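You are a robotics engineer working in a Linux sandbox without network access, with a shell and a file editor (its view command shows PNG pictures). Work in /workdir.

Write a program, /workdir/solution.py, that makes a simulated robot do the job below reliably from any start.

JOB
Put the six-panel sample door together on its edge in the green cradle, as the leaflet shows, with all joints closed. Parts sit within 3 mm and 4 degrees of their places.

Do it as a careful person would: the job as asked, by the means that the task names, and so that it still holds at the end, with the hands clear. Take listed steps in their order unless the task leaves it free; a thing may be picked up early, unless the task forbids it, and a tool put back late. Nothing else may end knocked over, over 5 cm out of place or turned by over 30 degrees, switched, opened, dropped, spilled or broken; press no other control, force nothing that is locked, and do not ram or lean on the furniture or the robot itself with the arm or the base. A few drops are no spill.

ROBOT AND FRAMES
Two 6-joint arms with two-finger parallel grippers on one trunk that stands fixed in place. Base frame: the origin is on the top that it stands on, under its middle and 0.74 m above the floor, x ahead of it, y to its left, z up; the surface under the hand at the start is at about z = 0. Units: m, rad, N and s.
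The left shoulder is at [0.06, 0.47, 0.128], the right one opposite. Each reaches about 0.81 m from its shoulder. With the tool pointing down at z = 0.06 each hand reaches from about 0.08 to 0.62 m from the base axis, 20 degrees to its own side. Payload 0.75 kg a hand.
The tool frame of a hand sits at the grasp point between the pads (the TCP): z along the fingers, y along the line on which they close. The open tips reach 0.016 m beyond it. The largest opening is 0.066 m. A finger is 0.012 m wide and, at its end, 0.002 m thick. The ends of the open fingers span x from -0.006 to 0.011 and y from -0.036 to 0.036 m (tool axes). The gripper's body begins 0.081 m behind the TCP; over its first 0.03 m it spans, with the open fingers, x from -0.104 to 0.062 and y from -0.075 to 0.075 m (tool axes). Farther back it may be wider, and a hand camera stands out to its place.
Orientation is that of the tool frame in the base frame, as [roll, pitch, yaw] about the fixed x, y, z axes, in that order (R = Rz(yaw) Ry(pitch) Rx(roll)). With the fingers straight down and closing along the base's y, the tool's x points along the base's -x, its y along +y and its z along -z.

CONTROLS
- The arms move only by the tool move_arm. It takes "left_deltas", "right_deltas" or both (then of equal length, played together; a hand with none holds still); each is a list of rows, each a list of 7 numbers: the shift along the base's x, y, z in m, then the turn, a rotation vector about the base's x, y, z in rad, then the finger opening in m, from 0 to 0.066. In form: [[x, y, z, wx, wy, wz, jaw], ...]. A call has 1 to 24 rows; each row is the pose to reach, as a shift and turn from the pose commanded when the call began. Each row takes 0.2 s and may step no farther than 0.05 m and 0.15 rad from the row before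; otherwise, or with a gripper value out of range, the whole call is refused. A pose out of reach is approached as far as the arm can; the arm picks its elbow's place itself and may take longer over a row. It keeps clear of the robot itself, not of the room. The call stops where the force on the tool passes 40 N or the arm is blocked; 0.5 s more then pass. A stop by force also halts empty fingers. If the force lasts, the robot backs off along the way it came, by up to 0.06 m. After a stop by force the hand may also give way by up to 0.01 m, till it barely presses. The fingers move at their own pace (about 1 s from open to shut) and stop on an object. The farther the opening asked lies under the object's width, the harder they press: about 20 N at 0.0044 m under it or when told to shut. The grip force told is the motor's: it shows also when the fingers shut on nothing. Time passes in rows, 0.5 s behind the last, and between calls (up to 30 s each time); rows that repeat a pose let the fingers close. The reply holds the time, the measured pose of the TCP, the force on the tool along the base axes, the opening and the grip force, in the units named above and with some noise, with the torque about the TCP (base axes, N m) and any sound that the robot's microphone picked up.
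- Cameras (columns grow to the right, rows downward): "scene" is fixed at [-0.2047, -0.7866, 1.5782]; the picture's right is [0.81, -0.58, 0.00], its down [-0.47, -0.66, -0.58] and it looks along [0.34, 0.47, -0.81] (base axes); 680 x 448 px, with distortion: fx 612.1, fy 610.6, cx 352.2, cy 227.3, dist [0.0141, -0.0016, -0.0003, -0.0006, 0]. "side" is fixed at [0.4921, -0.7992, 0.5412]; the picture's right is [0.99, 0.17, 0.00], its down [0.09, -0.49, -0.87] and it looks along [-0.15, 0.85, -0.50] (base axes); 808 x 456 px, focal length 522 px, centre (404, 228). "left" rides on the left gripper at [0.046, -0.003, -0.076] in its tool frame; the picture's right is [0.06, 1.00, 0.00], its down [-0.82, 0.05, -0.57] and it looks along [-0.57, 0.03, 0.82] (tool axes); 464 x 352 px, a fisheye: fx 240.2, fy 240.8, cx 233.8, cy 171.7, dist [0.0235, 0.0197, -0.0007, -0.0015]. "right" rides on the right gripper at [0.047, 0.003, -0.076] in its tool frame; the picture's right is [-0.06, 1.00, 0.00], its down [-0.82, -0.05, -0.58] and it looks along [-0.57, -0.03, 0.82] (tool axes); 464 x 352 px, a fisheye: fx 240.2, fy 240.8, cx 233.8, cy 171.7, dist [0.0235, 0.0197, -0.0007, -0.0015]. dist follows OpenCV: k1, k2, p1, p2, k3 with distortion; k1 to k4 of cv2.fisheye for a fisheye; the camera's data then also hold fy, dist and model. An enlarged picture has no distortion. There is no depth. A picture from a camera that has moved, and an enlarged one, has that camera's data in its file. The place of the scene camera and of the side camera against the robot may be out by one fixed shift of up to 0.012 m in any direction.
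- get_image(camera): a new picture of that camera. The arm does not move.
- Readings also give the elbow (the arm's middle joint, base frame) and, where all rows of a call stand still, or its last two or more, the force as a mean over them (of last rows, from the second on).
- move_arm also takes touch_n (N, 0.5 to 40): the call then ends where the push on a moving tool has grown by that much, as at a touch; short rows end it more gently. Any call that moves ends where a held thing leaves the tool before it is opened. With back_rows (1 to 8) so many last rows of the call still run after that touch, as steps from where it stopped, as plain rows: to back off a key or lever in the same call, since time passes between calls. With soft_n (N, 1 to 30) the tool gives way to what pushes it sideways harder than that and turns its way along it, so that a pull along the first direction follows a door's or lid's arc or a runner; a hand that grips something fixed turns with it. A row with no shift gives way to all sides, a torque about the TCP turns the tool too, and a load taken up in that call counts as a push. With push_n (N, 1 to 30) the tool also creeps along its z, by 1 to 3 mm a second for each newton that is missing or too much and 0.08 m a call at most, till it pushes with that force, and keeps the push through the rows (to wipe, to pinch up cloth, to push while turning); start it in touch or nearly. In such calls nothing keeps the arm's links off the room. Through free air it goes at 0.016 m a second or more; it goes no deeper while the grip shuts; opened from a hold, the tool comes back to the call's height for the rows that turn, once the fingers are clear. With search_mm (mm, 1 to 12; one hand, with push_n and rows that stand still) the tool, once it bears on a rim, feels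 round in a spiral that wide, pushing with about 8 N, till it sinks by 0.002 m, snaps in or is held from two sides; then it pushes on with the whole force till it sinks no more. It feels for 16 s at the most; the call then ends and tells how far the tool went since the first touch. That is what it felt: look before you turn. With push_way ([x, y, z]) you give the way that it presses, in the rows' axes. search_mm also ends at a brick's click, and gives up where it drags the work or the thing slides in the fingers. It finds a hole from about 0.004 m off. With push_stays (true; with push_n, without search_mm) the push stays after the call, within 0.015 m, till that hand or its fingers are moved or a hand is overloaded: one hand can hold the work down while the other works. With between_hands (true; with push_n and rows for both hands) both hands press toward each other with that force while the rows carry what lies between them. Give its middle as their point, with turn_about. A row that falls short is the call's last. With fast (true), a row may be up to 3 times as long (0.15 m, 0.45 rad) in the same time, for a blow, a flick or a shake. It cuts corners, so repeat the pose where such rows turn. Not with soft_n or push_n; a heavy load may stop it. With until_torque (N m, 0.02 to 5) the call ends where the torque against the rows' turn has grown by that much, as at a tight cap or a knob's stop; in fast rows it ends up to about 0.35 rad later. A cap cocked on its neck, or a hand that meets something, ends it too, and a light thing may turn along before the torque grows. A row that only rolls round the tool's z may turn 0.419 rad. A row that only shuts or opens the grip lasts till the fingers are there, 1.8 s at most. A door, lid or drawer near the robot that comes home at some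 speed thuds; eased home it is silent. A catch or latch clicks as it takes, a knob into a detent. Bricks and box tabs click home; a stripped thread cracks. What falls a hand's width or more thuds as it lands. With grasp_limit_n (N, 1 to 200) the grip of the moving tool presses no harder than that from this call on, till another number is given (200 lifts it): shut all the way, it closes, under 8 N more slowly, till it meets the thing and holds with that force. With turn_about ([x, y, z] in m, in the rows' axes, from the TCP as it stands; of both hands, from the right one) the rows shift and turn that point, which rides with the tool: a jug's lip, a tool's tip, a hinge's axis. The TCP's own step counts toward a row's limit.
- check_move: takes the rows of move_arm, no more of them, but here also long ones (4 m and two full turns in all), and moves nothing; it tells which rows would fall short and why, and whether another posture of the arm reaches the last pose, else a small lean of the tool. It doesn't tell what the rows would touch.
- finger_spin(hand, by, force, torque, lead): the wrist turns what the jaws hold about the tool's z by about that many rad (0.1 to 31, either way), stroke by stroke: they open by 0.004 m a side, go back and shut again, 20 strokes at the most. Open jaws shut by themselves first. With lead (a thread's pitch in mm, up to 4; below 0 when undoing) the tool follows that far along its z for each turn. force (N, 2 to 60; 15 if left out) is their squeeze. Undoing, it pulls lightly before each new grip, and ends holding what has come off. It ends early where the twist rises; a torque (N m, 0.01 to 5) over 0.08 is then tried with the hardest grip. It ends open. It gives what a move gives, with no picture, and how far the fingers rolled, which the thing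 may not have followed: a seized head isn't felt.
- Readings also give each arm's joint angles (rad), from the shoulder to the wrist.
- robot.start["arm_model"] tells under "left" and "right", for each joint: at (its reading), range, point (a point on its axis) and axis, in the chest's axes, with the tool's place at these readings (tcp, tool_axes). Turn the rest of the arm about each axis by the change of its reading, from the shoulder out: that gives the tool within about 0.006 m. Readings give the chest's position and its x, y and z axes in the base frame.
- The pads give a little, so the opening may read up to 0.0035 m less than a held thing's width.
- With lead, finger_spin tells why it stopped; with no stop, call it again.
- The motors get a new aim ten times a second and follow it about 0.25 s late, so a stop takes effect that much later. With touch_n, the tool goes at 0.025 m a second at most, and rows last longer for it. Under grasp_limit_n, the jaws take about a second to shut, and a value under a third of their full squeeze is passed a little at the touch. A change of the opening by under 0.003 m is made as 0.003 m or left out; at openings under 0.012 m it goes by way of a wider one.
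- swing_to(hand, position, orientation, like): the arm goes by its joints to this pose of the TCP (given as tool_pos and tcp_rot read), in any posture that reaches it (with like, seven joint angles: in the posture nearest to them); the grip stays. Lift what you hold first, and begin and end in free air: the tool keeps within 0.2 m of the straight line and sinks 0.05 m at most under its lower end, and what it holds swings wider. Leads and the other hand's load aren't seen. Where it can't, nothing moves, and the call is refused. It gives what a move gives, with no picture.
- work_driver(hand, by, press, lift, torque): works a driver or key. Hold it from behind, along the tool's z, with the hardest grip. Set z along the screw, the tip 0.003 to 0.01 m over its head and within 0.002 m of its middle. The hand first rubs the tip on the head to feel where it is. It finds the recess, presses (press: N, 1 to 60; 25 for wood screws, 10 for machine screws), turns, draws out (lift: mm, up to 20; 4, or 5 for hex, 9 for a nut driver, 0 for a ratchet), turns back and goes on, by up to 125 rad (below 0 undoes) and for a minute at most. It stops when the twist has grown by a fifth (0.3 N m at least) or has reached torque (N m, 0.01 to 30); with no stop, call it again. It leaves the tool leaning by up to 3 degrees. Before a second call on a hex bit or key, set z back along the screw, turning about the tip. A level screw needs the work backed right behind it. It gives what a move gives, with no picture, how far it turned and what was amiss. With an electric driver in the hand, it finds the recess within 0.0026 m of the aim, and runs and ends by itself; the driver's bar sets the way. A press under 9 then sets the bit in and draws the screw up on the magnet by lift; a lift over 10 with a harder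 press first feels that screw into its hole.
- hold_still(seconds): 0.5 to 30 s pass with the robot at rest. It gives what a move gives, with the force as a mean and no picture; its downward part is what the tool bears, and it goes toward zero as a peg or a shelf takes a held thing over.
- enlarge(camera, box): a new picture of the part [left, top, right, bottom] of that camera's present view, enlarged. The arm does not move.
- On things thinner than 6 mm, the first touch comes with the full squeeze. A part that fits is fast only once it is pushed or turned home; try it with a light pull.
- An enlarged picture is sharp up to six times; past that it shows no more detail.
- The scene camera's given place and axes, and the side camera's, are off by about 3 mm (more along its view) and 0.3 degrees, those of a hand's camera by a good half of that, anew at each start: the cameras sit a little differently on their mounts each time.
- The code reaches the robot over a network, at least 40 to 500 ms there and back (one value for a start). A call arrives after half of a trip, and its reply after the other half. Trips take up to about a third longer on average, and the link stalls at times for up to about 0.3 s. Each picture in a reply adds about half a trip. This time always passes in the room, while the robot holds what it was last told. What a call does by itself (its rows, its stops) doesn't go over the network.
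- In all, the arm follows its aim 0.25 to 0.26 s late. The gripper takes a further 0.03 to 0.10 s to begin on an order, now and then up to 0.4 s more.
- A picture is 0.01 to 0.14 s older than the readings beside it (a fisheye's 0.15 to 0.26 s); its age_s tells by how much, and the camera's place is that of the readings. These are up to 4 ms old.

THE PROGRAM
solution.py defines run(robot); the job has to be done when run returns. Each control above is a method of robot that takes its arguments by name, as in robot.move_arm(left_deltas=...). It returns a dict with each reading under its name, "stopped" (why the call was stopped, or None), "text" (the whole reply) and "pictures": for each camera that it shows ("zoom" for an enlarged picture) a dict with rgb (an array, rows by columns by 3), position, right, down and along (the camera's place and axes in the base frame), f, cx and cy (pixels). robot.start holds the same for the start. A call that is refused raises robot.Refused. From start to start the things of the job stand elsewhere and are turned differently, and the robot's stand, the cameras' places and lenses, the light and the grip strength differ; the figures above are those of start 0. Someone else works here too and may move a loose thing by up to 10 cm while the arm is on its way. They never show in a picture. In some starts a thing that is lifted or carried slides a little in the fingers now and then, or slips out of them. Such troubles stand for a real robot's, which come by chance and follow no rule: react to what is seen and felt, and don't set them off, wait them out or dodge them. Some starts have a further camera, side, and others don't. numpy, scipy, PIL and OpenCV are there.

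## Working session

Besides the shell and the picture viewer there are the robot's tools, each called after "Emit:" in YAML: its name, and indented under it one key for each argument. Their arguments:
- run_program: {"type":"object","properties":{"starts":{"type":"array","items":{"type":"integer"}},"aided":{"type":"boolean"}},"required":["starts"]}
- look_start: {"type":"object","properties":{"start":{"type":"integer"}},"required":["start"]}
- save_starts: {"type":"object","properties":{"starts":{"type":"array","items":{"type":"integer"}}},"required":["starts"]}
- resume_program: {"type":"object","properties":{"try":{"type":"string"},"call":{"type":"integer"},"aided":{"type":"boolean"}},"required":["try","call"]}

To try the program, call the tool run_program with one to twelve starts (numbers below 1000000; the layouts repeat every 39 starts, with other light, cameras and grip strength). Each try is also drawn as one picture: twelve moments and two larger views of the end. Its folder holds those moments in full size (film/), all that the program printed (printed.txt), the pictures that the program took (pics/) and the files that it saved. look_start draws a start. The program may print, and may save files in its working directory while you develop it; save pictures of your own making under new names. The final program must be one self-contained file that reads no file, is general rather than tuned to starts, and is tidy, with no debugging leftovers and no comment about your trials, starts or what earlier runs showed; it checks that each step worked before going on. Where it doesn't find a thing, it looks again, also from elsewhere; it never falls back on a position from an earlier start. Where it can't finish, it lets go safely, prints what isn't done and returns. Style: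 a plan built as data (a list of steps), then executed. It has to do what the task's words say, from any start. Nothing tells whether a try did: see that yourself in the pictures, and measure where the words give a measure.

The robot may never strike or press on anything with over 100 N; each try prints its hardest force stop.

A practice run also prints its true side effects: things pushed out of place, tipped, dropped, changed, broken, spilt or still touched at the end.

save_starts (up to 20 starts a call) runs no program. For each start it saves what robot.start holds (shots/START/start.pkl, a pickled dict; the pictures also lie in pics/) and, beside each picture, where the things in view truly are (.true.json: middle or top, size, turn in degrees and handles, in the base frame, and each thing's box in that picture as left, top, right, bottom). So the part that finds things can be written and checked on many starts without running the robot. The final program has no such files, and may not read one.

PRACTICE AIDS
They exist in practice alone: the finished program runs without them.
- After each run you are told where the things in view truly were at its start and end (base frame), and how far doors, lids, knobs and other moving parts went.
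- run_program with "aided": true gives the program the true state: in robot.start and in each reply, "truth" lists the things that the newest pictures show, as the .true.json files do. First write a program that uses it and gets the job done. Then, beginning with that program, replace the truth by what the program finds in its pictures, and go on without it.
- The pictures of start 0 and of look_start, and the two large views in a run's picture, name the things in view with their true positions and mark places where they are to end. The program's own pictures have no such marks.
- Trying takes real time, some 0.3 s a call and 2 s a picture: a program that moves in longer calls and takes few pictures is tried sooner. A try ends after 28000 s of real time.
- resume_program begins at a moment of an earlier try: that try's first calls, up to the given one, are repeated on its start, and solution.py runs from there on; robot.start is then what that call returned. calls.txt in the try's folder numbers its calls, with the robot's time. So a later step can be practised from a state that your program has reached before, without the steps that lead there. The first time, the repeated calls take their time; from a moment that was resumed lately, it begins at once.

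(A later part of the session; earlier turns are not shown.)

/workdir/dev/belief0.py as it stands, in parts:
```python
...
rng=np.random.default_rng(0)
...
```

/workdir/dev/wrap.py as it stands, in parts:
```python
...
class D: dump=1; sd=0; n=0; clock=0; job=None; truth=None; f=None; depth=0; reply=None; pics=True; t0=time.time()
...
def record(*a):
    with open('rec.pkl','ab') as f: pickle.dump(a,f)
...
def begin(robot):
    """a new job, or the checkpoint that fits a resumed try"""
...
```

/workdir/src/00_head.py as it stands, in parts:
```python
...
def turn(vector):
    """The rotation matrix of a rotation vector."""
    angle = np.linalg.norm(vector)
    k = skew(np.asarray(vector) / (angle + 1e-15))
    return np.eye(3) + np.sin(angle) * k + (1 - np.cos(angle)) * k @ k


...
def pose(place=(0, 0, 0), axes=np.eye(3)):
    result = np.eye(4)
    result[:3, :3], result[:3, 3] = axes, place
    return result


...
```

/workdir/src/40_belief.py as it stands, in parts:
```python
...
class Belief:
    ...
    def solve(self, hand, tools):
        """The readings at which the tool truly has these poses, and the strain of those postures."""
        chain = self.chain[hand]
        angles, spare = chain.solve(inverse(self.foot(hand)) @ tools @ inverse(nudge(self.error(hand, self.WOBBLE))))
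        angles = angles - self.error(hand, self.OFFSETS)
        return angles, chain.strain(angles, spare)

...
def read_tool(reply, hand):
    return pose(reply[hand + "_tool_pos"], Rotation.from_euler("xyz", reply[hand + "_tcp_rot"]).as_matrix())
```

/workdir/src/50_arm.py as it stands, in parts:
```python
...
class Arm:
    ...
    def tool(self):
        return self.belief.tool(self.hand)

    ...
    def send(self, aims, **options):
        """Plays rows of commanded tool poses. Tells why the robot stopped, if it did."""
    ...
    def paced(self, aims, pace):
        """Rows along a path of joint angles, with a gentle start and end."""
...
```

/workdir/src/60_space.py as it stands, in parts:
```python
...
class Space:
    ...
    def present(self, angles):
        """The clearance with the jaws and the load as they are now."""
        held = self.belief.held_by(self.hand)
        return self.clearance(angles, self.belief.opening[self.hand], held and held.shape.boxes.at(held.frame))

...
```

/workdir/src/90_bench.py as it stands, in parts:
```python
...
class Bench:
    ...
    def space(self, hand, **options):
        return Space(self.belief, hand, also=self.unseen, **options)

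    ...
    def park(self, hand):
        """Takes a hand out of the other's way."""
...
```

```bash
cd /workdir; cat dev/wrap.py dev/driver.py dev/top.py dev/lv.sh dev/ov.py dev/sub.py dev/lib.py; cat dev/resume.txt
```

```text
# dev harness: logs to files, overlays, checkpoints
import os; os.environ['OMP_NUM_THREADS']='1'; os.environ['OPENBLAS_NUM_THREADS']='1'
import sys,time,pickle,traceback,glob; sys.path.insert(0,'/workdir/dev')
from belief0 import *
cv2.setNumThreads(1)
class D: dump=1; sd=0; n=0; clock=0; job=None; truth=None; f=None; depth=0; reply=None; pics=True; t0=time.time()
def log(*a):
    if D.f is None: D.f=open('log.txt','w')
    print(f'{D.n:4d} {D.clock:6.1f} '+' '*D.depth+' '.join(str(x) for x in a),file=D.f,flush=True)
def r1(v,k=1): return '['+' '.join(f'{x:.{k}f}' for x in np.ravel(v))+']'
def six(e): return r1(np.asarray(e)/spread(1,1))
def record(*a):
    with open('rec.pkl','ab') as f: pickle.dump(a,f)
def records(run):
    out=[]
    with open(f'/workdir/runs/{run}/rec.pkl','rb') as f:
        while True:
            try: out.append(pickle.load(f))
            except EOFError: return out
class R:
    def __init__(s,robot,start=None): s.r=robot; s.start=start or robot.start; s.Refused=robot.Refused
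    def __getattr__(s,k):
        def f(**kw):
            o=getattr(s.r,k)(**kw); D.n+=1; D.clock=o.get('clock',D.clock)
            if o.get('truth'): D.truth=o['truth']
            record('call',D.n,k,kw,{a:b for a,b in o.items() if a not in('pictures','truth')},{c:{a:b for a,b in p.items() if a!='rgb'} for c,p in o.get('pictures',{}).items()})
            if k=='move_arm':
                D.reply=o; h='left' if 'left_deltas' in kw else 'right'
                t=[l for l in o['text'].splitlines() if 'sound' in l.lower() or 'short' in l.lower() or 'heard' in l.lower()]
                if o['stopped'] or t: log('!!',h,o['stopped'],t,'F',r1(o[h+'_contact_force']))
            return o
        return f
def short(a):
    if isinstance(a,Step): return a.name
    if isinstance(a,Thing): return a.kind
    if isinstance(a,str): return a
    if isinstance(a,Choice): return f'cost {a.cost:.1f} {a.hand} w{a.grip.width*1e3:.0f} at {r1(carry(a.grip.frame,PAD)*1e3,0)} z{r1(a.grip.frame[:3,2],2)}'+('' if a.meeting is None else f' meet {r1(a.meeting[:3,3]*1e3,0)} next w{a.next_grip.width*1e3:.0f} at {r1(carry(a.next_grip.frame,PAD)*1e3,0)} z{r1(a.next_grip.frame[:3,2],2)}')
    return ''
def traced(cls,name,result=False):
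    f=getattr(cls,name)
    def g(*a,**k):
        log(name,*[short(x) for x in a if short(x)]); D.depth+=1
        try:
            r=f(*a,**k)
            if result: log('->',r)
            return r
        except Trouble as e: log('TROUBLE in',name,e); raise
        finally: D.depth-=1
    setattr(cls,name,g)
    if cls is door: globals()[name]=g
def state(B):
    out=[]; st=getattr(D,'step',None)
    for t in B.things:
        if t.holder or (st and D.job.placed.get(st.name) is t):
            cr=D.job.door.frame; s=''
            if st and st.kind==t.kind and all(m in D.job.placed for m in st.mates):
                F=inverse(cr)@B.frame(t); G=inverse(cr)@D.job.goal(st)
                e=min((gap(F,G@S) for S in alike(t.kind)),key=lambda e:np.linalg.norm(e[3:]))
                if np.linalg.norm(e[3:])<.5 and np.linalg.norm(e[:2])<.03:
                    J=adjoint(inverse(pose(B.frame(t)[:3,3],cr[:3,:3])))@(B.gain(t)-B.gain(D.job.door))
                    s='off '+six(e)+(' sd '+six(np.sqrt(np.diag(J@B.cov@J.T))) if D.sd else '')
            out.append(s)
    return ' '.join(out)
def freeze(B):
    b=B.copy()
    for t in b.things: t.shape=None
    return b
def thaw(b):
    for t in b.things: t.shape=SHAPES[t.kind]
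    return b
def load_see(run,n):
    b,p,png=pickle.load(open(f'/workdir/runs/{run}/see/{n:04d}.pkl','rb')); p.rgb=cv2.imdecode(png,1).astype(np.float32)+4
    return thaw(b),p
_see=Belief.see
def see(B,pic):
    if D.job is None or B is not D.job.belief or getattr(D,'quiet',0): return _see(B,pic)
    if D.dump:
        os.makedirs('see',exist_ok=True); p=copy.copy(pic); p.rgb=None
        pickle.dump((freeze(B),p,cv2.imencode('.png',np.clip(pic.rgb-3.5,0,255).astype(np.uint8))[1]),open(f'see/{D.n:04d}.pkl','wb'))
    keep={}; _fit=B.fit
    def fit(p,w): keep['f']=_fit(p,w); return keep['f']
    B.fit=fit; held={t:t.frame.copy() for t in B.things if t.holder}; tool=B.tool(pic.hand)
    try: sup=_see(B,pic)
    finally: del B.fit
    f=keep.get('f')
    if D.pics:
        os.makedirs('ov',exist_ok=True); im=draw(pic,f.edges,f.matched) if f else np.clip(pic.rgb,0,255).astype(np.uint8)
        cv2.putText(im,f'{D.n} {pic.hand[0]}',(4,16),0,.55,(255,255,0),1,cv2.LINE_AA); Image.fromarray(im).save(f'ov/{D.n:04d}.jpg',quality=88)
    log('see',pic.hand[0],' '.join(f"{'*' if t.holder else ''}{t.kind.replace(' ','')[:6]}:{v*10:.0f}" for t,v in sup.items() if t.holder or v<.6),
        'dT',r1(np.array([np.linalg.norm(x) for x in gap(B.tool(pic.hand),tool).reshape(2,3)])/[MM,DEG]),*['slip '+six(gap(t.frame@pose(carry(inverse(F),PAD)),F@pose(carry(inverse(F),PAD)))) for t,F in held.items()],state(B))
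    return sup
Belief.see=see
_review=Search.review
def review(s):
    D.quiet=1
    try: _review(s)
    finally: D.quiet=0
Search.review=review
_settle=Arm.settle
def settle_(s,goal,within,focus=np.eye(4),**k):
    n=D.n; e0=gap(s.tool@focus,goal@focus); r=_settle(s,goal,within,focus,**k); log('settle',D.n-n,f'{r:.1f}',six(e0),'->',six(gap(s.tool@focus,goal@focus))); return r
Arm.settle=settle_
_jaw=Arm.set_jaw
def set_jaw(s,o):
    r=_jaw(s,o); log('jaw',s.hand[0],f'{o*1e3:.0f} -> {s.opening*1e3:.1f} F {D.reply[s.hand+"_finger_force"]}'); return r
Arm.set_jaw=set_jaw
_follow=Arm.follow
def follow(s,path,pace=1.0,free=True,**k):
    q0=s.angles; c0=s.chain.solve(s.command)[0]; sag=s.sag
    r=_follow(s,path,pace,free,**k)
    record('follow',D.n,s.hand,q0,c0,np.array(path[-2:]),None,s.angles,sag,pace,free,getattr(s.belief.held_by(s.hand),'kind',None),r)
    if not free: log('push',s.hand[0],'lag',six(gap(s.chain.tool(s.angles),s.chain.tool(path[-1]))),'F',r1(D.reply[s.hand+'_contact_force']),state(s.belief))
    return r
Arm.follow=follow
for n in('survey','pick','hand_over','grasp','relocate','find_groove','let_go','press_down','give_up','stripes','is_seated'):
    if hasattr(door,n): traced(door,n,n in('stripes','is_seated'))
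traced(Fitting,'approach')
_stroke=Fitting.stroke
def stroke(s,gates):
    log('stroke',[round(g.height*1e3) for g in gates],'aim',r1(s.aim.best(gates)*1e3)); _stroke(s,gates); log('stroked',r1(s.offsets()*1e3))
Fitting.stroke=stroke
def checkpoint(job,tag):
    rs={h:a.robot for h,a in job.arms.items()}
    for a in job.arms.values(): a.robot=None
    os.makedirs('ck',exist_ok=True); sh=[(t,t.shape) for t in job.belief.things]
    for t,_ in sh: t.shape=None
    pickle.dump((job,D.n),open(f'ck/{tag}.pkl','wb'))
    for t,s in sh: t.shape=s
    for h,a in job.arms.items(): a.robot=rs[h]
    log('CHECKPOINT',tag)
def restore(path,robot=None):
    job,n=pickle.load(open(path,'rb'))
    for t in job.belief.things:
        t.shape=SHAPES[t.kind]
        for k,v in vars(Thing(t.kind,None,None)).items(): vars(t).setdefault(k,v)
    if robot is not None:
        for a in job.arms.values(): a.robot=robot
        D.n=n; D.job=job
    return job
def begin(robot):
    """a new job, or the checkpoint that fits a resumed try"""
    r=R(robot)
    if 'arm_model' in robot.start and robot.start.get('clock',0)<1:
        record('start',{a:b for a,b in robot.start.items() if a!='pictures'},{c:{a:b for a,b in p.items() if a!='rgb'} for c,p in robot.start['pictures'].items()})
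        D.job=Bench(r); return D.job,None
    path=open('/workdir/dev/resume.txt').read().strip(); return restore(path,r),os.path.basename(path)[:-4]

import sys; sys.path.insert(0,'/workdir/dev')
from wrap import *
def run(robot):
    job,tag=begin(robot); k=0
    try:
        if tag is None: survey(job)
        else: k=int(tag)
        for i in range(k,15):
            checkpoint(job,i); D.step=PLAN[i]; log('STEP',i,PLAN[i].name); carry_out(job,PLAN[i])
        checkpoint(job,i+1); job.park('left'); job.park('right')
    except Exception as e:
        log(traceback.format_exc()); print('ERR',getattr(D,'step',None) and D.step.name,repr(e)[:200])
    print('calls',D.n,'real',round(time.time()-D.t0))
# one line a step: calls, hand-overs, strokes and troubles
import sys,re,glob
for d in sorted(glob.glob(f'/workdir/runs/{sys.argv[1]}')):
    out=[]; 
    for l in open(d+'/log.txt'):
        m=re.match(r' *(\d+) +[\d.]+ +(.*)',l)
        if not m: continue
        n,t=m.groups()
        if t.startswith('STEP'): out.append(f' |{t.split()[1]}@{n} ')
        elif t.startswith('pick'): out.append('P'+re.search('(left|right) w',t).group(1)[0])
        elif t.startswith('hand_over'): out.append('H')
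        elif t.startswith('stroke '): out.append('.')
        elif t.startswith('relocate'): out.append(f'<reloc@{n}>')
        elif t.startswith('survey'): out.append(f'<survey@{n}>')
        elif t.startswith('press_down'): out.append(f'<press@{n}>')
        elif t.startswith('!!'): out.append(f'<{"DROP" if "held thing" in t else t[3:50]}@{n}>')
        elif t.startswith('TROUBLE'): out.append(f'<T:{t.split()[2]}@{n}>')
        elif t.startswith('CAUGHT'): out.append(f'<{t[7:60]}@{n}>')
        elif t=='-> False': out.append(f'<unseated@{n}>')
    print(d.split('/')[-1],''.join(out),'end@'+n)
#!/bin/bash
# compact log view: lv.sh RUN FROM TO [pattern]
awk -v a=$2 -v b=$3 '$1+0>=a && $1+0<=b && $1 ~ /^[0-9]+$/' /workdir/runs/$1/log.txt | grep -E "${4:-.}" | grep -v 'CHECKPOINT' | sed -E 's/^ *([0-9]+) +[0-9.]+ /\1/; s/-0\.0/0/g; s/([ [-])0\.0/\10/g; s/([ [-])0\./\1./g; s/  +/ /g' | cut -c1-${W:-150}
import sys,glob; sys.path.insert(0,'/workdir/dev')
from PIL import Image
d=sys.argv[1]; ns=eval(sys.argv[2]); cols=int(sys.argv[3]) if len(sys.argv)>3 else 4; sz=int(sys.argv[4]) if len(sys.argv)>4 else 400
d=glob.glob(f'/workdir/runs/{d}')[-1]
import os
ims=[Image.open(f).resize((sz,sz),Image.LANCZOS) for n in ns if os.path.exists(f:=f'{d}/ov/{n:04d}.jpg')]
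S=Image.new('RGB',(sz*cols,sz*((len(ims)+cols-1)//cols)))
for k,m in enumerate(ims): S.paste(m,((k%cols)*sz,(k//cols)*sz))
S.save('/tmp/m.png')
def sub(p,*pairs):
    p='/workdir/'+p; s=open(p).read()
    for a,b in zip(pairs[::2],pairs[1::2]):
        assert s.count(a)>=1,(p,a); s=s.replace(a,b)
    open(p,'w').write(s)
import glob,os,sys,types
def source(upto='99'):
    return ''.join(open(f).read() for f in sorted(glob.glob('/workdir/src/*.py')) if os.path.basename(f)[:2]<=upto)
def load(path=None):
    m=types.ModuleType('door'); sys.modules['door']=m
    for f in sorted(glob.glob((path or '/workdir/src')+'/*.py')): exec(compile(open(f).read(),f,'exec'),m.__dict__)
    return m
/workdir/runs/011_start0/ck/5.pkl
```

View /workdir/start0/pics/000_side.png

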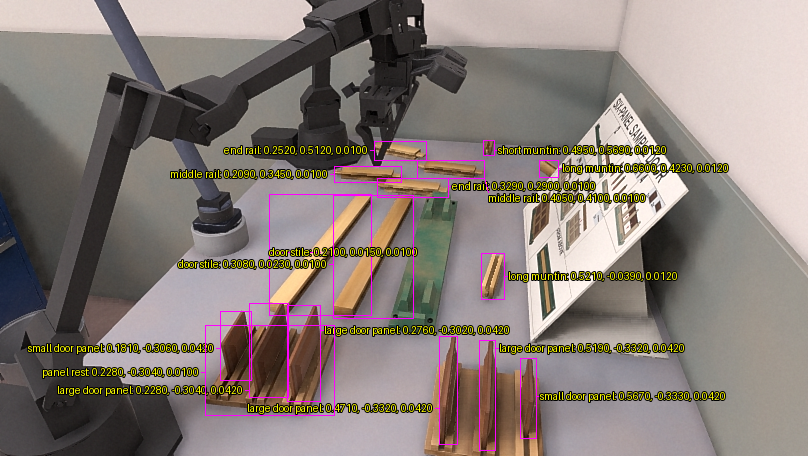

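```bash
cd /workdir; python dev/top.py '01[67]*'; ls runs/016_start0 runs/016_start0/film; cat dev/belief0.py | head -60; cat dev/t_plan.py dev/t_search.py
```

```text
016_start0 <survey@0> |0@31 PlH. |1@91 Pl. |2@133 Pl.. |3@174 Pl. |4@208 PlH. |5@262 PrH<T:grasp@281><T:hand_over@281><reloc@281><right None ['heard: thud'] F [-0.4 -1.1 -0.7]@282>PrH.. |6@345 Pr.. |7@387 Pr... |8@432 Pl<T:grasp@436><T:pick@436><reloc@436>Pl<T:grasp@452><T:pick@452><reloc@452>Pl<T:grasp@466><T:pick@466><reloc@466>Pl<T:grasp@482><T:pick@482><reloc@482>Pl<T:grasp@491><T:pick@491><reloc@491>Pl..<unseated@543> end@543
016_start13 <survey@0> |0@31 PlH..............<unseated@206> end@206
016_start3 <survey@0> |0@31 PlH........... |1@182 Pl. |2@222 Pl. |3@256 Pl. |4@290 PlH. |5@343 PrHHH.. |6@436 Pr... |7@484 Pr... |8@531 PlHHHH end@617
runs/016_start0:
calls.txt
ck
film
film.png
log.txt
ov
pics
printed.txt
see
solution.py

runs/016_start0/film:
00_0s.png
01_26s.png
02_77s.png
03_99s.png
04_127s.png
05_180s.png
06_229s.png
07_320s.png
08_409s.png
09_514s.png
10_712s.png
11_756s.png
# free-camera fitting used to measure shapes and the arms' errors
import sys,time,pickle,json; sys.path.insert(0,'/workdir/dev'); import lib
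lib.load(); from door import *
import door
from PIL import Image
np.set_printoptions(linewidth=200,suppress=True,precision=2)
KIND={'door stile':'stile','large door panel':'large panel','small door panel':'small panel','panel rest':'rest','door leaflet':'leaflet'}
def true_bodies(start):
    out=[]
    for t in json.load(open('/workdir/dev/truth0.json'))[str(start%39)]:
        k=KIND.get(t['name'],t['name'])
        if k in('rest','leaflet'): continue
        T=pose(t['centre'])@spin(EZ,t['yaw'])
        if t['tilt']==90: T=T@spin(EX,-90)
        if 'panel' in k: T[2,3]=0.0423
        out.append([k,T])
    L=[T for k,T in out if k=='large panel']; S=[T for k,T in out if k=='small panel']
    for s in S:
        m=min(L,key=lambda T:np.linalg.norm(T[:3,3]-s[:3,3])); out.append(['rest',shifted(m,[0,0,-m[2,3]])])
    return out
def read_tool(st,h): return pose(st[h+'_tool_pos'],Rotation.from_euler('xyz',st[h+'_tcp_rot']).as_matrix())
def hand_bodies(tool,w):
    return [(FINGER,tool@pose([0,w/2,0])),(FINGER,tool@pose([0,-w/2,0],np.diag([1.,-1,1])))]
def draw(pic,edges,matched,shift=None,scale=1):
    im=np.clip(pic.rgb,0,255).astype(np.uint8); im=cv2.resize(im,None,fx=scale,fy=scale)
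    for i in range(len(edges.pixel)):
        p=edges.pixel[i]+(0 if shift is None else shift[i])*edges.across[i]; a=(p+0.5-edges.along[i]*2)*scale-0.5; b=(p+0.5+edges.along[i]*2)*scale-0.5
        col=((0,255,0) if edges.mixed[i] else (0,255,255)) if matched[i]>0.5 else ((255,0,0) if edges.mixed[i] else (255,0,255))
        cv2.line(im,tuple((a*16).astype(int).tolist()),tuple((b*16).astype(int).tolist()),col,1,cv2.LINE_AA,4)
    return im
def sheet(ims,cols,path='/tmp/m.png'):
    w=max(i.shape[1] for i in ims); h=max(i.shape[0] for i in ims); rows=(len(ims)+cols-1)//cols
    S=Image.new('RGB',(w*cols,h*rows))
    for k,m in enumerate(ims): S.paste(Image.fromarray(m),((k%cols)*w,(k//cols)*h))
    if S.width>2000: S=S.resize((2000,int(S.height*2000/S.width)),Image.LANCZOS)
    S.save(path)
rng=np.random.default_rng(0)
def fit_free(p,things,sig_cam,sig_thing,e0=np.zeros(6),wide=True):
    """camera error e (tool-origin, base axes) and planar thing errors"""
    pic=Picture(p['name'],p); h=p['name']; tool0=read_tool(p['st'],h); M=inverse(tool0)@pic.frame
    n=len(things); G=np.r_[sig_cam,np.tile(sig_thing,n)]; u=np.zeros(6+3*n)
    for rnd in range(3):
        x=G*u; tool=moved(tool0,e0+x[:6])
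        bodies=[(SHAPES[k],moved(T,np.r_[x[6+3*i:8+3*i],0,0,0,x[8+3*i]])) for i,(k,T) in enumerate(things)]+hand_bodies(tool,p['st'][h+'_gripper_width'])
        E=Edges(pic,tool@M,bodies,np.arange(n))
        if len(E.pixel)<3: return dict(e=e0,matched=np.zeros(0))
        J=np.zeros((len(E.pixel),len(u))); J[:,:6]=-E.rows@adjoint(pose(tool[:3,3]))
        for i in range(n):
            m=E.body==i; J[m,6+3*i:9+3*i]=(E.rows[m]@adjoint(pose(bodies[i][1][:3,3])))[:,[0,1,5]]
        B=J*G; off=-B@u; sd=np.linalg.norm(B,axis=1)
        if rnd==0 and wide:
            E.seek(np.clip(3*sd,5,110)); us=guess_widely(E,B,off,rng)
            rs=[settle(E,B,off,v,(4,3,2,1.5)) for v in us]; u=max(rs,key=lambda r:E.score(off+B@r[0],1.5*E.blur)-.5*r[0]@r[0])[0]
        else:
            E.seek(np.full(len(sd),10.)); u,info,matched=settle(E,B,off,u,(4,3,2,1.5,1.5))
    C=np.linalg.inv(info)*G*G[:,None]
    return dict(pic=pic,E=E,matched=matched,shift=off+B@u,e=e0+(G*u)[:6],x=G*u,C=C,J=J)
import os; os.environ['OMP_NUM_THREADS']='1'; os.environ['OPENBLAS_NUM_THREADS']='1'
import sys,pickle; sys.path.insert(0,'/workdir/dev')
from belief0 import *
def desc(T): return f"z{np.round(T[:3,2],2)} x{np.round(T[:3,0],1)}"
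for s in eval(sys.argv[1]):
    B=pickle.load(open(f'/workdir/dev/beliefs/{s}.pkl','rb')); cr=[t for t in B.things if t.kind=='cradle'][0]
    for t in B.things:
        if t.kind=='stile' and t.frame[0,2]<0: t.frame=t.frame@spin(EY,180)
        if t.kind=='end rail' and t.frame[1,0]>0: t.frame=t.frame@spin(EZ,180)
    print('start',s,cr.frame[:2,3]*1e3)
    for st in PLAN:
        t0=time.time(); best=Choice(np.inf); goal=cr.frame@st.place; bp=None
        for part in [t for t in B.things if t.kind==st.kind and t.place is None]:
            P=Planner(B,part,goal,st.gates)
            for h in HANDS:
                c=P.choose(h,P.picks(h),best)
                if c is not best: best,bp,BP=c,part,P
        if bp is None: print('  ',st.name,'NO PLAN'); bp=part
        else:
            g=best.grip if best.meeting is None else best.next_grip; h=best.hand if best.meeting is None else other(best.hand)
            c,tu,lg=BP.best_fits(h,np.array([g],GRIP).view(np.recarray))
            print(f"  {st.name:20s} {time.time()-t0:4.1f}s cost {best.cost:5.1f} {best.hand[0]}{'' if best.meeting is None else '>'+h[0]} pick {desc(bp.frame@best.grip.frame)} at {np.round(carry(best.grip.frame,PAD)*1e3)} fit {c[0]:.1f} w{g.width*1e3:.0f} {desc(st.place@tu[0]@g.frame)} at {np.round(carry(tu[0]@g.frame,PAD)*1e3)} letgo {lg[0]*1e3:.0f}",flush=True)
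        bp.frame=goal; bp.place=st.place
import os; os.environ['OMP_NUM_THREADS']='1'; os.environ['OPENBLAS_NUM_THREADS']='1'
import sys,pickle,glob; sys.path.insert(0,'/workdir/dev')
from belief0 import *
cv2.setNumThreads(1)
def compare(B,s):
    TB=true_bodies(s); pairs=[]
    for k,T in TB:
        c=[t for t in B.things if t.kind==k]
        if not c: pairs.append((k,T,None)); continue
        pairs.append((k,T,min(c,key=lambda t:np.linalg.norm(t.frame[:3,3]-T[:3,3]))))
    ok=[(T[:2,3],t.frame[:2,3]) for k,T,t in pairs if t and np.linalg.norm(t.frame[:3,3]-T[:3,3])<.03]
    a=np.array([p[0]@[1,1j] for p in ok]); b=np.array([p[1]@[1,1j] for p in ok]); r=((a-a.mean())*np.conj(b-b.mean())).sum(); r/=abs(r)
    sh=a.mean()-r*b.mean(); G=pose([sh.real,sh.imag,0])@spin(EZ,np.degrees(np.angle(r))); worst=np.zeros(6); bad=[]
    for k,T,t in pairs:
        if t is None: bad.append(k+' missing'); continue
        e=min((gap(G@t.frame@S,T) for S in HALF_TURNS),key=lambda e:np.linalg.norm(e[3:]))/spread(1,1)
        if np.abs(e[:3]).max()>3 or np.abs(e[3:]).max()>4: bad.append((k,e.round(1).tolist()))
        else: worst=np.maximum(worst,np.abs(e))
    return f'gauge {(a-b).mean()*1e3:.1f} {np.degrees(np.angle(r)):.2f} worst {worst.round(1)} BAD {bad}'
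def overlay(B,views):
    ims=[]
    for v in views:
        f=v.recall(B.copy()).fit(v.picture,range(len(B.things)))
        ims.append(draw(v.picture,f.edges,f.matched) if f else v.picture.rgb.astype(np.uint8))
    return ims
if __name__=='__main__':
  for s in eval(sys.argv[1]):
    st,pics=pickle.load(open(glob.glob(f'/workdir/runs/*_start{s}/survey.pkl')[-1],'rb')); B=Belief(st); views=[]; t0=time.time()
    for p,a,o in pics:
        p.rgb=p.rgb.astype(np.float32); B.angles=dict(a); B.angles[p.hand]=B.chain[p.hand].solve(p.frame@inverse(B.mount[p.hand]))[0]; B.opening=o; views.append(View(B,p))
    S=Search(B,views); lack=S.everything(); S.walls()
    L=[t for t in B.things if t.kind=='leaflet']; C=[t for t in B.things if t.kind=='cradle']
    print(s,round(time.time()-t0),lack,B.corner[:2]*1e3,'leaf',L and (L[0].frame[:2,3]*1e3,(turn_of(L[0].frame)[2]/DEG).round(1)),compare(B,s),flush=True)
    pickle.dump(B,open(f'/workdir/dev/beliefs/{s}.pkl','wb'))
    if len(sys.argv)>2:
        if sys.argv[2]=='o': sheet(overlay(B,views),5)
        else:
            B.things=[t for t in B.things if t.kind in('cradle',)]
            sheet([np.repeat((np.clip(S.chart(k,h)[0]*g,0,1)*255).astype(np.uint8)[::-1,::-1,None],3,2) for k,h,g in(('wood',.011,1),('paper',.002,1),('wall',0,10),('green',.012,1))],2)Traceback (most recent call last):
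  File "/workdir/dev/top.py", line 5, in <module>
    for l in open(d+'/log.txt'):
             ~~~~^^^^^^^^^^^^^^
FileNotFoundError: [Errno 2] No such file or directory: '/workdir/runs/017_start13/log.txt'
```

```bash
cd /workdir; ls -la runs/017_start13 | head; cat runs/017_start13/printed.txt 2>/dev/null | head; W=170 dev/lv.sh 016_start13 60 206 | head -150
```

```text
total 1312
drwxr-xr-x  4 agent agent    4096 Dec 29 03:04 .
drwxr-xr-x 39 agent agent    4096 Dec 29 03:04 ..
-rw-r--r--  1 agent agent     925 Jan  1  1970 calls.txt
drwxr-xr-x  2 agent agent    4096 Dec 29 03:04 film
-rw-r--r--  1 agent agent 1226095 Jan  1  1970 film.png
drwxr-xr-x  2 agent agent    4096 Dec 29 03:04 pics
-rw-r--r--  1 agent agent       0 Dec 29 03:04 printed.txt
-rw-r--r--  1 agent agent   86837 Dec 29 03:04 rec.pkl
-rw-r--r--  1 agent agent     597 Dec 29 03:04 solution.py
60 see r *stile:9 dT [1.9 .1] slip [-.1 -3.0 -1.5 -1.0 .8 -.6] 
61 jaw r 32 -> 31.9 F .1
63 see r *stile:9 dT [1.0 .1] slip [-.1 .2 -.2 -.1 0 0] 
64 settle 1 .6 [1.9 -3.7 -.4 -.3 .4 -.4] -> [-.7 -.5 .9 -.1 -.1 .1]
65 push r lag [.3 -.6 -.3 -.2 .1 -.1] F [-1.2 -1.5 .6] 
66 see r *stile:9 dT [1.2 .1] slip [-.4 .8 0 .2 0 .1] 
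67 settle 1 .8 [-.1 .9 -1.6 -.2 .1 0] -> [-.5 .4 -.9 0 0 .2]
68 jaw r 0 -> 19.4 F 32.6
68 let_go left
69 jaw l 44 -> 43.8 F 0
70 push l lag [-1.1 .7 4.2 -.3 -.3 -.2] F [.2 -.2 -1.6] 
71 see r *stile:9 dT [.1 .1] slip [.8 -.3 -1.1 -1.3 .4 .8] 
72approach
74 see r *stile:9 dT [.9 .1] slip [0 .1 -.6 -.1 -.1 0] off [2.0 -6.3 46.0 -.9 -.7 .2]
76 see l *stile:0 dT [1.1 .3] slip [0 0 0 0 0 0] off [2.0 -6.3 46.0 -.9 -.7 .2]
77 see r *stile:9 dT [.2 .1] slip [0 -.1 -.1 .5 -.1 -.3] off [1.2 -5.9 46.6 -.1 -.6 .3]
79 see l *stile:0 dT [.2 0] slip [0 0 0 0 0 0] off [-2.4 -.4 31.4 .2 .3 .1]
80 see r *stile:9 dT [.5 0] slip [0 0 0 .4 .1 -.2] off [-3.3 -.7 32.0 .5 .3 0]
80stroke [21, 18] aim [0 0]
83settle 3 1.9 [-.5 3.4 7.0 .3 -.5 0] -> [1.1 -.5 -1.3 .3 .4 -.2]
84push r lag [.8 -.6 2.5 .1 -.1 -.2] F [.8 1.3 .6] off [.5 .9 13.5 .1 .1 -.2]
85see l *stile:7 dT [.1 0] slip [-.3 -.1 -1.4 .5 -1.3 .1] off [1.4 1.3 15.6 .5 1.4 -.5]
86see r *stile:9 dT [.3 .1] slip [-.1 -.1 0 .3 -.1 -.5] off [.5 .7 16.2 .9 1.5 -.3]
86stroked [.2 1.9 21.6 0 0 10.9]
86stroke [21, 18] aim [-.4 -.6]
87push r lag [1.2 -2.8 -1.4 -.3 .1 -.1] F [-2.8 -3.3 .7] off [2.4 .7 25.3 -.1 -.3 -.1]
88see l *stile:8 dT [.1 0] slip [0 0 0 -.1 -.4 .1] off [2.3 .8 25.4 -.2 .1 -.2]
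89see r *stile:9 dT [.2 .1] slip [0 0 .1 .2 -.1 -.6] off [1.7 0 25.9 .1 .2 .1]
92settle 3 1.7 [.6 -2.0 .9 .2 -.1 .1] -> [-1.2 -.5 -1.1 -.2 -.1 0]
93push r lag [.3 1.4 7.0 .5 .2 -.3] F [-1.6 -1.6 5.7] off [-1.9 -.2 18.1 -.2 .6 -.3]
94see l *stile:8 dT [.1 0] slip [-.3 -.1 -.6 .3 2.0 .3] off [-1.8 .1 18.4 -.1 -1.5 -.6]
95see r *stile:9 dT [.4 0] slip [0 0 .4 .2 -.1 -.2] off [-2.5 -.8 18.8 -.1 -1.3 -.7]
95stroked [-2.1 1.5 14.3 -2.2 -3.1 23.4]
95stroke [21, 18] aim [.6 -.8]
96push r lag [-1.1 .1 -5.5 -.4 .6 -.3] F [3.7 3.0 .3] off [.5 -1.9 21.3 -.6 -.4 -.2]
97see l *stile:8 dT [.1 0] slip [-.3 -.1 -.2 0 .3 .3] off [.3 -1.7 21.6 -.7 -.7 -.5]
98see r *stile:9 dT [.3 0] slip [.3 0 .4 .1 -.2 -.4] off [-.6 -2.1 21.9 -.6 -.5 -.3]
101settle 3 2.1 [-1.5 1.1 -3.1 -.5 .6 -.3] -> [-1.2 -.1 -2.1 -.3 .7 -.1]
102push r lag [1.8 1.6 5.6 .7 -.5 .1] F [.6 1.0 -.6] off [-1.1 1.1 16.7 .5 .7 .1]
103see l *stile:8 dT [0 0] slip [-.3 -.1 0 .1 .3 .2] off [-1.4 1.4 16.8 .5 .5 -.2]
104see r *stile:9 dT [.2 0] slip [.3 0 .2 .1 -.1 -.4] off [-2.2 .8 16.6 .6 .6 0]
104stroked [-2.4 1.0 18.7 -2.4 .9 14.5]
104stroke [21, 18] aim [1.0 -1.4]
105push r lag [-.1 .2 -3.2 0 -.1 .4] F [.1 .3 -.5] off [.8 -1.5 23.7 .1 0 .4]
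106see l *stile:8 dT [0 0] slip [.4 .1 .2 -.5 -.2 .1] off [1.1 -1.7 23.3 -.5 .3 .6]
107see r *stile:9 dT [.2 0] slip [-.4 0 -.3 .3 .1 -.1] off [0 -2.1 24.3 -.3 .2 .4]
110settle 3 1.7 [-.8 1.1 -.7 .2 .3 .4] -> [.8 -.9 -.7 -.3 .2 -.1]
111push r lag [3.1 .9 7.9 .6 -.6 -.3] F [1.9 1.1 1.0] off [0 1.9 19.0 .6 .6 -.3]
112see l *stile:7 dT [.1 0] slip [-.2 0 -.6 -.2 .3 .2] off [.2 1.9 19.7 .4 .3 -.3]
113see r *stile:9 dT [.3 .1] slip [.2 0 .4 .2 -.1 -.2] off [-.4 1.3 19.9 .4 .5 -.3]
113stroked [-.5 2.3 21.6 -.6 .4 18.2]
113stroke [21, 18] aim [.8 -1.8]
114push r lag [2.3 .6 -.2 .3 -.2 0] F [.4 .2 -.1] off [.2 .6 26.9 .2 .3 0]
115see l *stile:8 dT [0 0] slip [.1 0 .2 -.2 .2 .3] off [.1 .7 26.5 -.2 .1 -.2]
116see r *stile:9 dT [.1 0] slip [0 0 0 .2 -.1 -.4] off [-.8 0 27.4 0 .2 0]
119settle 3 1.0 [1.8 1.6 2.4 .2 0 0] -> [.6 -.1 .1 .1 .3 -.2]
120push r lag [1.5 1.1 6.7 .6 -.3 -.5] F [.3 .3 1.0] off [-.4 -.1 17.8 .3 .6 -.5]
121see l *stile:8 dT [0 0] slip [-.2 -.1 -.3 .1 2.5 .2] off [-.4 .1 17.7 .2 -2.0 -.7]
122see r *stile:9 dT [.3 0] slip [-.1 0 .3 .2 -.1 -.2] off [-.9 -.6 17.8 .4 -1.8 -.6]
122stroked [-.3 1.6 11.5 -.5 -2.6 24.2]
122stroke [21, 18] aim [1.0 -1.8]
123push r lag [.5 1.0 -1.3 0 .1 -.5] F [2.9 2.8 -.5] off [-.1 -1.2 25.5 -.1 0 -.5]
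124see l *stile:8 dT [0 0] slip [-.4 0 -.1 -.2 1.3 .3] off [-.4 -1.1 25.5 -.5 -1.3 -.6]
125see r *stile:9 dT [.2 0] slip [.2 .1 .3 .3 -.1 -.2] off [-1.4 -1.5 25.8 -.3 -1.2 -.7]
127settle 2 .9 [.2 2.1 .8 -1.2 .3 -.7] -> [-.5 -.2 -1.1 0 .3 0]
128push r lag [1.1 .8 8.4 .5 -.3 -.4] F [.5 -.9 2.3] off [.1 -.6 19.5 .3 .5 -.4]
129see l *stile:7 dT [0 0] slip [-.1 -.1 -.2 .2 1.7 .3] off [.2 -.3 19.4 .2 -1.2 -.7]
130see r *stile:9 dT [.2 0] slip [0 0 .2 .1 -.1 -.3] off [-.9 -.8 19.6 .4 -1.0 -.6]
130stroked [-.6 1.3 16.2 -.7 -2.7 23.0]
130stroke [21, 18] aim [1.0 -2.0]
131push r lag [-.6 -.1 -.6 -.3 0 0] F [3.0 3.9 -.5] off [1.0 -2.6 26.3 0 -.3 .1]
132see l *stile:8 dT [0 0] slip [0 0 0 -.3 0 .4] off [1.0 -2.6 26.2 -.5 -.2 -.1]
133see r *stile:9 dT [.2 .1] slip [-.1 .1 .1 .1 0 -.2] off [.2 -3.1 27.0 -.3 -.1 0]
134settle 1 .6 [-1.2 .8 2.0 -.1 .3 0] -> [0 0 .6 .1 .2 -.1]
135push r lag [2.0 .5 8.0 .7 -.8 .1] F [2.2 1.2 1.6] off [.4 .1 19.2 .8 .7 .1]
136see l *stile:8 dT [0 0] slip [-.1 0 -.2 0 1.0 .2] off [.5 .2 19.2 .7 -.3 -.1]
137see r *stile:9 dT [.1 .1] slip [.1 0 .2 .1 -.1 -.4] off [-.7 -.5 19.4 .8 -.1 0]
137stroked [-.6 -.4 19.0 -.6 -.2 19.8]
137stroke [21, 18] aim [1.0 -2.2]
138push r lag [-1.6 -.5 -3.0 -.3 .2 .1] F [-.2 1.0 -.2] off [1.5 -3.9 23.9 -.2 -.3 .1]
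139see l *stile:8 dT [0 0] slip [0 0 -.2 -.3 0 .3] off [1.6 -3.9 24.0 -.6 -.3 .1]
140see r *stile:9 dT [.2 .1] slip [-.1 .1 .2 0 -.1 -.1] off [.6 -4.4 24.8 -.5 -.1 0]
142settle 2 .6 [-2.3 .3 -.3 -.1 .5 0] -> [-.5 -.1 -.1 0 .1 0]
143push r lag [1.8 -.1 7.5 .3 -.8 -.1] F [1.8 1.0 1.3] off [1.0 -.3 18.6 .8 .3 0]
144see l *stile:7 dT [0 0] slip [-.3 0 -.6 .1 .7 .2] off [1.1 -.1 19.1 .7 -.3 -.3]
145see r *stile:9 dT [.2 0] slip [.3 0 .3 0 -.2 -.4] off [.4 -.5 19.4 .9 0 0]
145stroked [.4 -.4 19.3 .4 -.1 19.6]
145stroke [21, 18] aim [.6 -2.6]
146push r lag [2.4 -2.5 -1.9 -.1 -.1 -.3] F [1.9 1.8 .3] off [3.2 0 25.0 .1 -.1 -.3]
147see l *stile:8 dT [0 0] slip [0 0 .3 -.3 0 .3] off [3.0 0 24.8 -.3 -.2 -.3]
148see r *stile:9 dT [.1 0] slip [0 0 0 .1 0 -.2] off [2.0 -.9 25.8 -.1 -.1 -.2]
151settle 3 2.5 [1.6 -1.4 .8 -.1 .1 -.2] -> [-1.8 .2 .5 -.1 .2 .4]
152push r lag [.8 1.6 9.8 .6 -.5 0] F [-1.2 -.4 5.0] off [-1.1 -1.7 20.9 .5 .7 .1]
153see l *stile:7 dT [0 0] slip [-.2 0 -.2 0 1.0 .1] off [-1.2 -1.6 21.0 .4 -.4 -.1]
154see r *stile:9 dT [.3 0] slip [.4 0 -.1 .1 -.1 -.2] off [-2.3 -2.5 21.5 .4 -.1 .1]
154stroked [-2.2 -2.7 21.1 -2.2 -2.0 21.9]
154stroke [21, 18] aim [1.6 -2.0]
155push r lag [-1.2 .4 -2.0 -.1 .1 -.1] F [2.4 1.6 -.6] off [1.2 -3.1 24.9 -.1 -.1 -.1]
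156see l *stile:8 dT [0 0] slip [.6 0 .1 -.3 .6 .4] off [1.6 -3.2 24.3 -.6 -.7 -.2]
157see r *stile:9 dT [.5 .1] slip [-.7 .1 -.1 .1 .1 0] off [1.0 -3.6 25.5 -.5 -.8 -.2]
158settle 1 .9 [-1.8 .4 .5 -.8 .5 -.2] -> [-.2 .7 .6 -.1 .1 .1]
159push r lag [.8 1.6 9.0 .6 -.1 -.3] F [-.6 1.1 1.6] off [-.2 -1.1 20.2 .1 .7 -.3]
160see l *stile:8 dT [0 0] slip [-.4 -.1 -.1 .1 1.4 .2] off [-.4 -.9 20.2 .1 -.8 -.5]
161see r *stile:9 dT [.5 .1] slip [0 .1 .5 -.1 -.1 0] off [-1.2 -1.6 20.4 -.1 -.5 -.6]
161stroked [-1.0 .3 18.5 -1.0 -3.6 22.3]
161stroke [21, 18] aim [1.8 -2.0]
162push r lag [-1.1 1.1 -1.2 0 -.1 -.3] F [3.2 3.1 -.1] off [.7 -3.0 25.8 .1 0 -.3]
163see l *stile:8 dT [0 0] slip [.2 0 -.1 -.1 .3 .3] off [.9 -2.9 25.6 -.2 -.3 -.4]
164see r *stile:9 dT [.3 .1] slip [-.3 .1 .2 -.2 -.1 0] off [.3 -3.6 26.3 -.3 -.2 -.4]
167settle 3 .8 [-1.7 1.4 1.3 -.2 .3 -.4] -> [.5 0 .2 .1 -.2 -.1]
168push r lag [2.7 1.3 6.0 .7 -.7 -.1] F [1.4 .1 0] off [.4 .8 17.2 .7 .6 -.1]
169see l *stile:8 dT [0 0] slip [-.4 0 -.2 .1 .5 0] off [.2 .9 17.6 .8 .1 -.1]
170see r *stile:9 dT [.3 .1] slip [.3 .1 .4 -.3 -.2 0] off [-.7 -.1 17.8 .4 .4 0]
170stroked [-.8 0 19.1 -.8 0 16.4]
170stroke [21, 18] aim [1.6 -2.0]
171push r lag [1.1 -1.4 .2 0 -.2 0] F [-.4 -.1 0] off [2.9 -.8 27.2 .2 0 0]
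172see l *stile:8 dT [0 0] slip [.3 0 -.2 -.1 0 .2] off [3.3 -.7 27.1 0 0 -.1]
173see r *stile:9 dT [.2 .1] slip [-.2 .1 0 -.2 -.1 -.1] off [2.4 -1.8 28.1 -.2 .1 0]
176settle 3 1.6 [.2 -.7 3.1 .1 .2 0] -> [0 .9 2.1 .2 -.4 0]
177push r lag [.7 2.1 7.7 .9 -.6 .2] F [.4 -.5 4.0] off [-.6 -1.2 18.9 .7 .9 .2]
178see l *stile:7 dT [.2 0] slip [-.3 0 -.4 .1 .5 -.1] off [-.6 -1.1 19.3 .8 .4 .2]
179see r *stile:9 dT [.3 0] slip [.2 0 .5 -.4 -.2 .1] off [-1.6 -1.6 19.7 .4 .6 .4]
179stroked [-1.7 -2.9 21.9 -1.8 -.2 17.5]
179stroke [21, 18] aim [1.8 -2.0]
180push r lag [.3 -.6 -5.9 -.4 .3 0] F [.6 .5 .2] off [2.4 -1.7 20.9 -.2 -.4 0]
181see l *stile:7 dT [.1 0] slip [-.1 -.1 -.4 .3 0 0] off [2.6 -1.5 21.3 -.1 -.4 -.2]
182see r *stile:9 dT [.2 .1] slip [.1 0 .2 -.2 -.2 -.2] off [1.5 -2.0 22.3 -.2 -.2 0]
184settle 2 .9 [-.1 .3 -2.7 -.2 .2 0] -> [.6 .4 -.1 0 .4 -.1]
185push r lag [2.9 1.7 4.9 .5 0 -.1] F [1.6 .7 .3] off [-.1 .9 16.0 .1 .6 0]
186see l *stile:7 dT [0 0] slip [0 -.1 0 .3 .3 0] off [0 1.1 16.0 .3 .2 -.2]
187see r *stile:9 dT [.2 0] slip [0 .1 .2 -.3 -.1 0] off [-.9 .2 16.4 0 .5 -.1]
187stroked [-1.0 .6 18.1 -1.0 -.2 14.7]
187stroke [18] aim [2.8 -4.0]
188push r lag [.1 .1 -2.5 0 -.2 0] F [1.8 2.3 .2] off [2.7 .4 21.4 .3 0 0]
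189see l *stile:7 dT [0 0] slip [-.1 0 -.4 0 0 -.1] off [2.9 .4 21.9 .3 0 .1]
190see r *stile:9 dT [.2 0] slip [.1 .1 .3 -.1 -.1 .1] off [2.3 -.3 22.6 -.1 .2 .1]
192settle 2 .8 [-.5 .6 .6 .2 .1 .1] -> [-.5 -.6 -.1 0 .1 .1]
193push r lag [.5 1.5 3.6 .5 .1 .1] F [1.1 .3 .8] off [1.1 .8 14.8 0 .5 .1]
194see l *stile:8 dT [0 0] slip [0 -.1 .1 .4 .3 .1] off [1.0 1.0 14.6 .3 .1 -.3]
195see r *stile:9 dT [.3 0] slip [.1 .1 .1 -.3 -.1 -.1] off [.5 .3 14.7 0 .2 -.1]
195stroked [.5 .8 15.5 .5 -.1 13.8]
196push r lag [1.3 1.0 4.1 .5 -.2 -.1] F [-.7 -1.4 .9] off [-.7 1.8 .1 .3 .6 -.1]
197see l *stile:9 dT [0 0] slip [-.2 -.1 -.3 .3 .9 -.1] off [-.7 2.0 .3 .5 -.4 -.2]
198see r *stile:9 dT [.4 0] slip [.1 0 .1 -.1 -.2 0] off [-1.7 1.1 .6 .3 -.1 -.2]
198let_go right
199 jaw r 31 -> 31.3 F .1
200 push r lag [.1 1.8 .3 .1 .1 .3] F [-.4 0 -.7] off [-1.7 1.1 .6 .3 -.1 -.2]
201is_seated stile left
202 see l dT [0 0] off [-.6 .5 1.1 .5 -.6 -.4]
204 see l dT [.2 .1] off [-.7 .7 .9 .7 -.6 -.6]
```

```bash
cd /workdir; cat runs/017_start13/solution.py; ls runs/*/rec.pkl; cat dev/sag.py | head -40; cat dev/t_backlash.py
```

```text
import sys; sys.path.insert(0,'/workdir/dev')
from wrap import *
def run(robot):
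    job,tag=begin(robot); B=job.belief; D.pics=False
    for hand in HANDS: job.arms[hand].picture(); job.arms[hand].robot.hold_still(seconds=0.5)
    job.park('right'); job.park('left')
    for hand in HANDS:
        arm=job.arms[hand]
        for p,w in SURVEY[hand][:3]:
            job.face(hand,np.array([[*p,0]]),[*w,-1],within=8,far=(.28,.36)); arm.picture(); arm.picture()
            arm.slide(shifted(arm.tool,0.01*EZ)); arm.picture(); arm.robot.hold_still(seconds=1); arm.picture()
        job.park(hand)
runs/017_start13/rec.pkl
import sys,pickle; sys.path.insert(0,'/workdir/dev'); import lib; lib.load()
from door import *
from scipy.optimize import least_squares
np.set_printoptions(linewidth=200,suppress=True,precision=1)
for r in ('008_start6','008_start3','008_start2'):
  D=pickle.load(open(f'/workdir/runs/{r}/data.pkl','rb'))
  for hand in HANDS:
    c=Chain(D['start'],hand); T0=read_tool(D['start'],hand); rows=[]; stopped=False
    for h,Ts,st in D['log']:
        if h!=hand: continue
        if st['stopped']: stopped=True; continue
        if len(Ts)<5 or not np.allclose(Ts[-1],Ts[-3]): continue
        prev=[T for T in Ts if not np.allclose(T,Ts[-1])][-1]
        rows.append((Ts[-1],prev,read_tool(st,h),stopped))
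    def feats(q):
        # gravity torques of masses at elbow, wrist, tool and tool-side
        up,fo,T=c.links(q); tw=c.twists(q); pts=[c.points[2],c.points[4]]
        P=[carry(up@inverse(pose(c.shoulder)),pts[0]),carry(fo@inverse(pose(c.shoulder)),pts[1]),T[:3,3],carry(T,[-.1,0,-.2])]
        tau=np.array([tw.T@np.r_[EZ,np.cross(p,EZ)] for p in P]); tau[0,2:]=0; tau[1,3:]=0
        return tau.T
    F=np.array([feats(c.solve(x[2])[0]) for x in rows]); Q=np.array([c.solve(x[2])[0] for x in rows])
    def lagway(off):
        L=[];W=[]
        for (G,P,T,st),q in zip(rows,Q):
            f=lambda G: G if st else pose(G[:3,3]+off[:3]*1e-3,G[:3,:3]@T0[:3,:3].T@np.diag([-1.,1,-1]))
            a=c.solve(f(G))[0]; L.append(a-q); W.append(np.tanh((a-c.solve(f(P))[0])/.004))
        return np.array(L)*1e3,np.array(W)
    def fit(off,show=False):
        L,W=lagway(off); R=[]
        for j in range(6):
            A=np.c_[W[:,j],F[:,j]]; x=np.linalg.solve(A.T@A+1e-3*np.eye(5),A.T@L[:,j]); e=L[:,j]-A@x; R.append(e)
            if show: print('   j',j,'play,g',x,'res',np.std(e).round(1),'grav range',(F[:,j]@x[1:]).min().round(1),(F[:,j]@x[1:]).max().round(1))
        return np.r_[np.concatenate(R),off*.01]
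    o=least_squares(fit,np.zeros(3),loss='soft_l1',f_scale=2).x; print(r,hand,len(rows),'offset',o,'start rot',gap(pose(axes=np.diag([-1.,1,-1])),T0)[3:]*1e3)
    if r!='008_start2': fit(o,True)
import sys; sys.path.insert(0,'/workdir/dev')
from wrap import *
job=restore('/workdir/runs/015_start13/ck/0.pkl'); B0=job.belief
out=pickle.load(open(glob.glob('/tmp/backlash_*.pkl')[0],'rb'))
for hand,j,s,k,ang,frame,f,c,rgb in out:
    p=Picture.__new__(Picture); p.hand=hand; p.frame=frame; p.f=f; p.centre=c; p.rgb=rgb.astype(np.float32); p.size=np.array(rgb.shape[1::-1])
    if (j,s,k)==(0,1,0) and not globals().get('h')==hand:
        h=hand; B1=B0.copy(); B1.set_arms(ang,B0.opening); B1.see(p); B1.see(p); last=None; jj=-1
    B=B1.copy(); B.angles=dict(ang); B.cov=np.eye(len(B.cov))*1e-14
    r=B.rows(hand,0); sd=np.full(6,0.02*DEG); sd[j]=1*DEG; B.loosen(r,sd)
    if j!=jj: print('\n',hand,j,end=': '); jj=j
    fit=B.fit(p,range(len(B.things)))
    print(('+' if s>0 else '-') if k==0 else '=',f'{fit.change[r][j]*1e3:.1f}',end=' ')
    if k==0 and j>0 or k==1: pass
    B1.angles=dict(ang)
```

```bash
cd /workdir; cat > solution.py <<'E'
import sys; sys.path.insert(0,'/workdir/dev')
from wrap import *
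def run(robot):
    job,tag=begin(robot); B=job.belief; D.pics=False; rng=np.random.default_rng(1)
    job.park('right'); job.park('left')
    for hand in HANDS:
        arm=job.arms[hand]; side=1 if hand=='left' else -1; sp=job.space(hand); n=0
        for tries in range(3000):
            if n>=9: break
            far=0.25+0.05*n; a=rng.uniform(-1.1,-.1)*side
            p=B.chain[hand].shoulder*[1,1,0]+[far*np.cos(a),far*np.sin(a),rng.uniform(.16,.3)]
            T=pose(p,turn(rng.normal(0,.7,3))@DOWNWARD); q,s=B.solve(hand,T)
            if not s<2.5 or sp.present(q[None])[0]<.035: continue
            try: job.go(hand,q)
            except NoWay: continue
            n+=1
            for sg in (1,-1,1):
                d=np.array([1,1,-1,1,1,1])*sg
                aims=np.array([arm.chain.solve(arm.command)[0],q+USUAL_SAG+d*0.035])
                rows=np.vstack([arm.paced(aims,.25),aims[-1]]); arm.send(arm.chain.tool(rows)); q1=arm.angles
                o=arm.robot.hold_still(seconds=1.5); q2=arm.chain.solve(read_tool(o,hand))[0]
                record('id',hand,n,d,aims[-1],q1,q2)
        job.park(hand)
E
```

```text
(no output)
```

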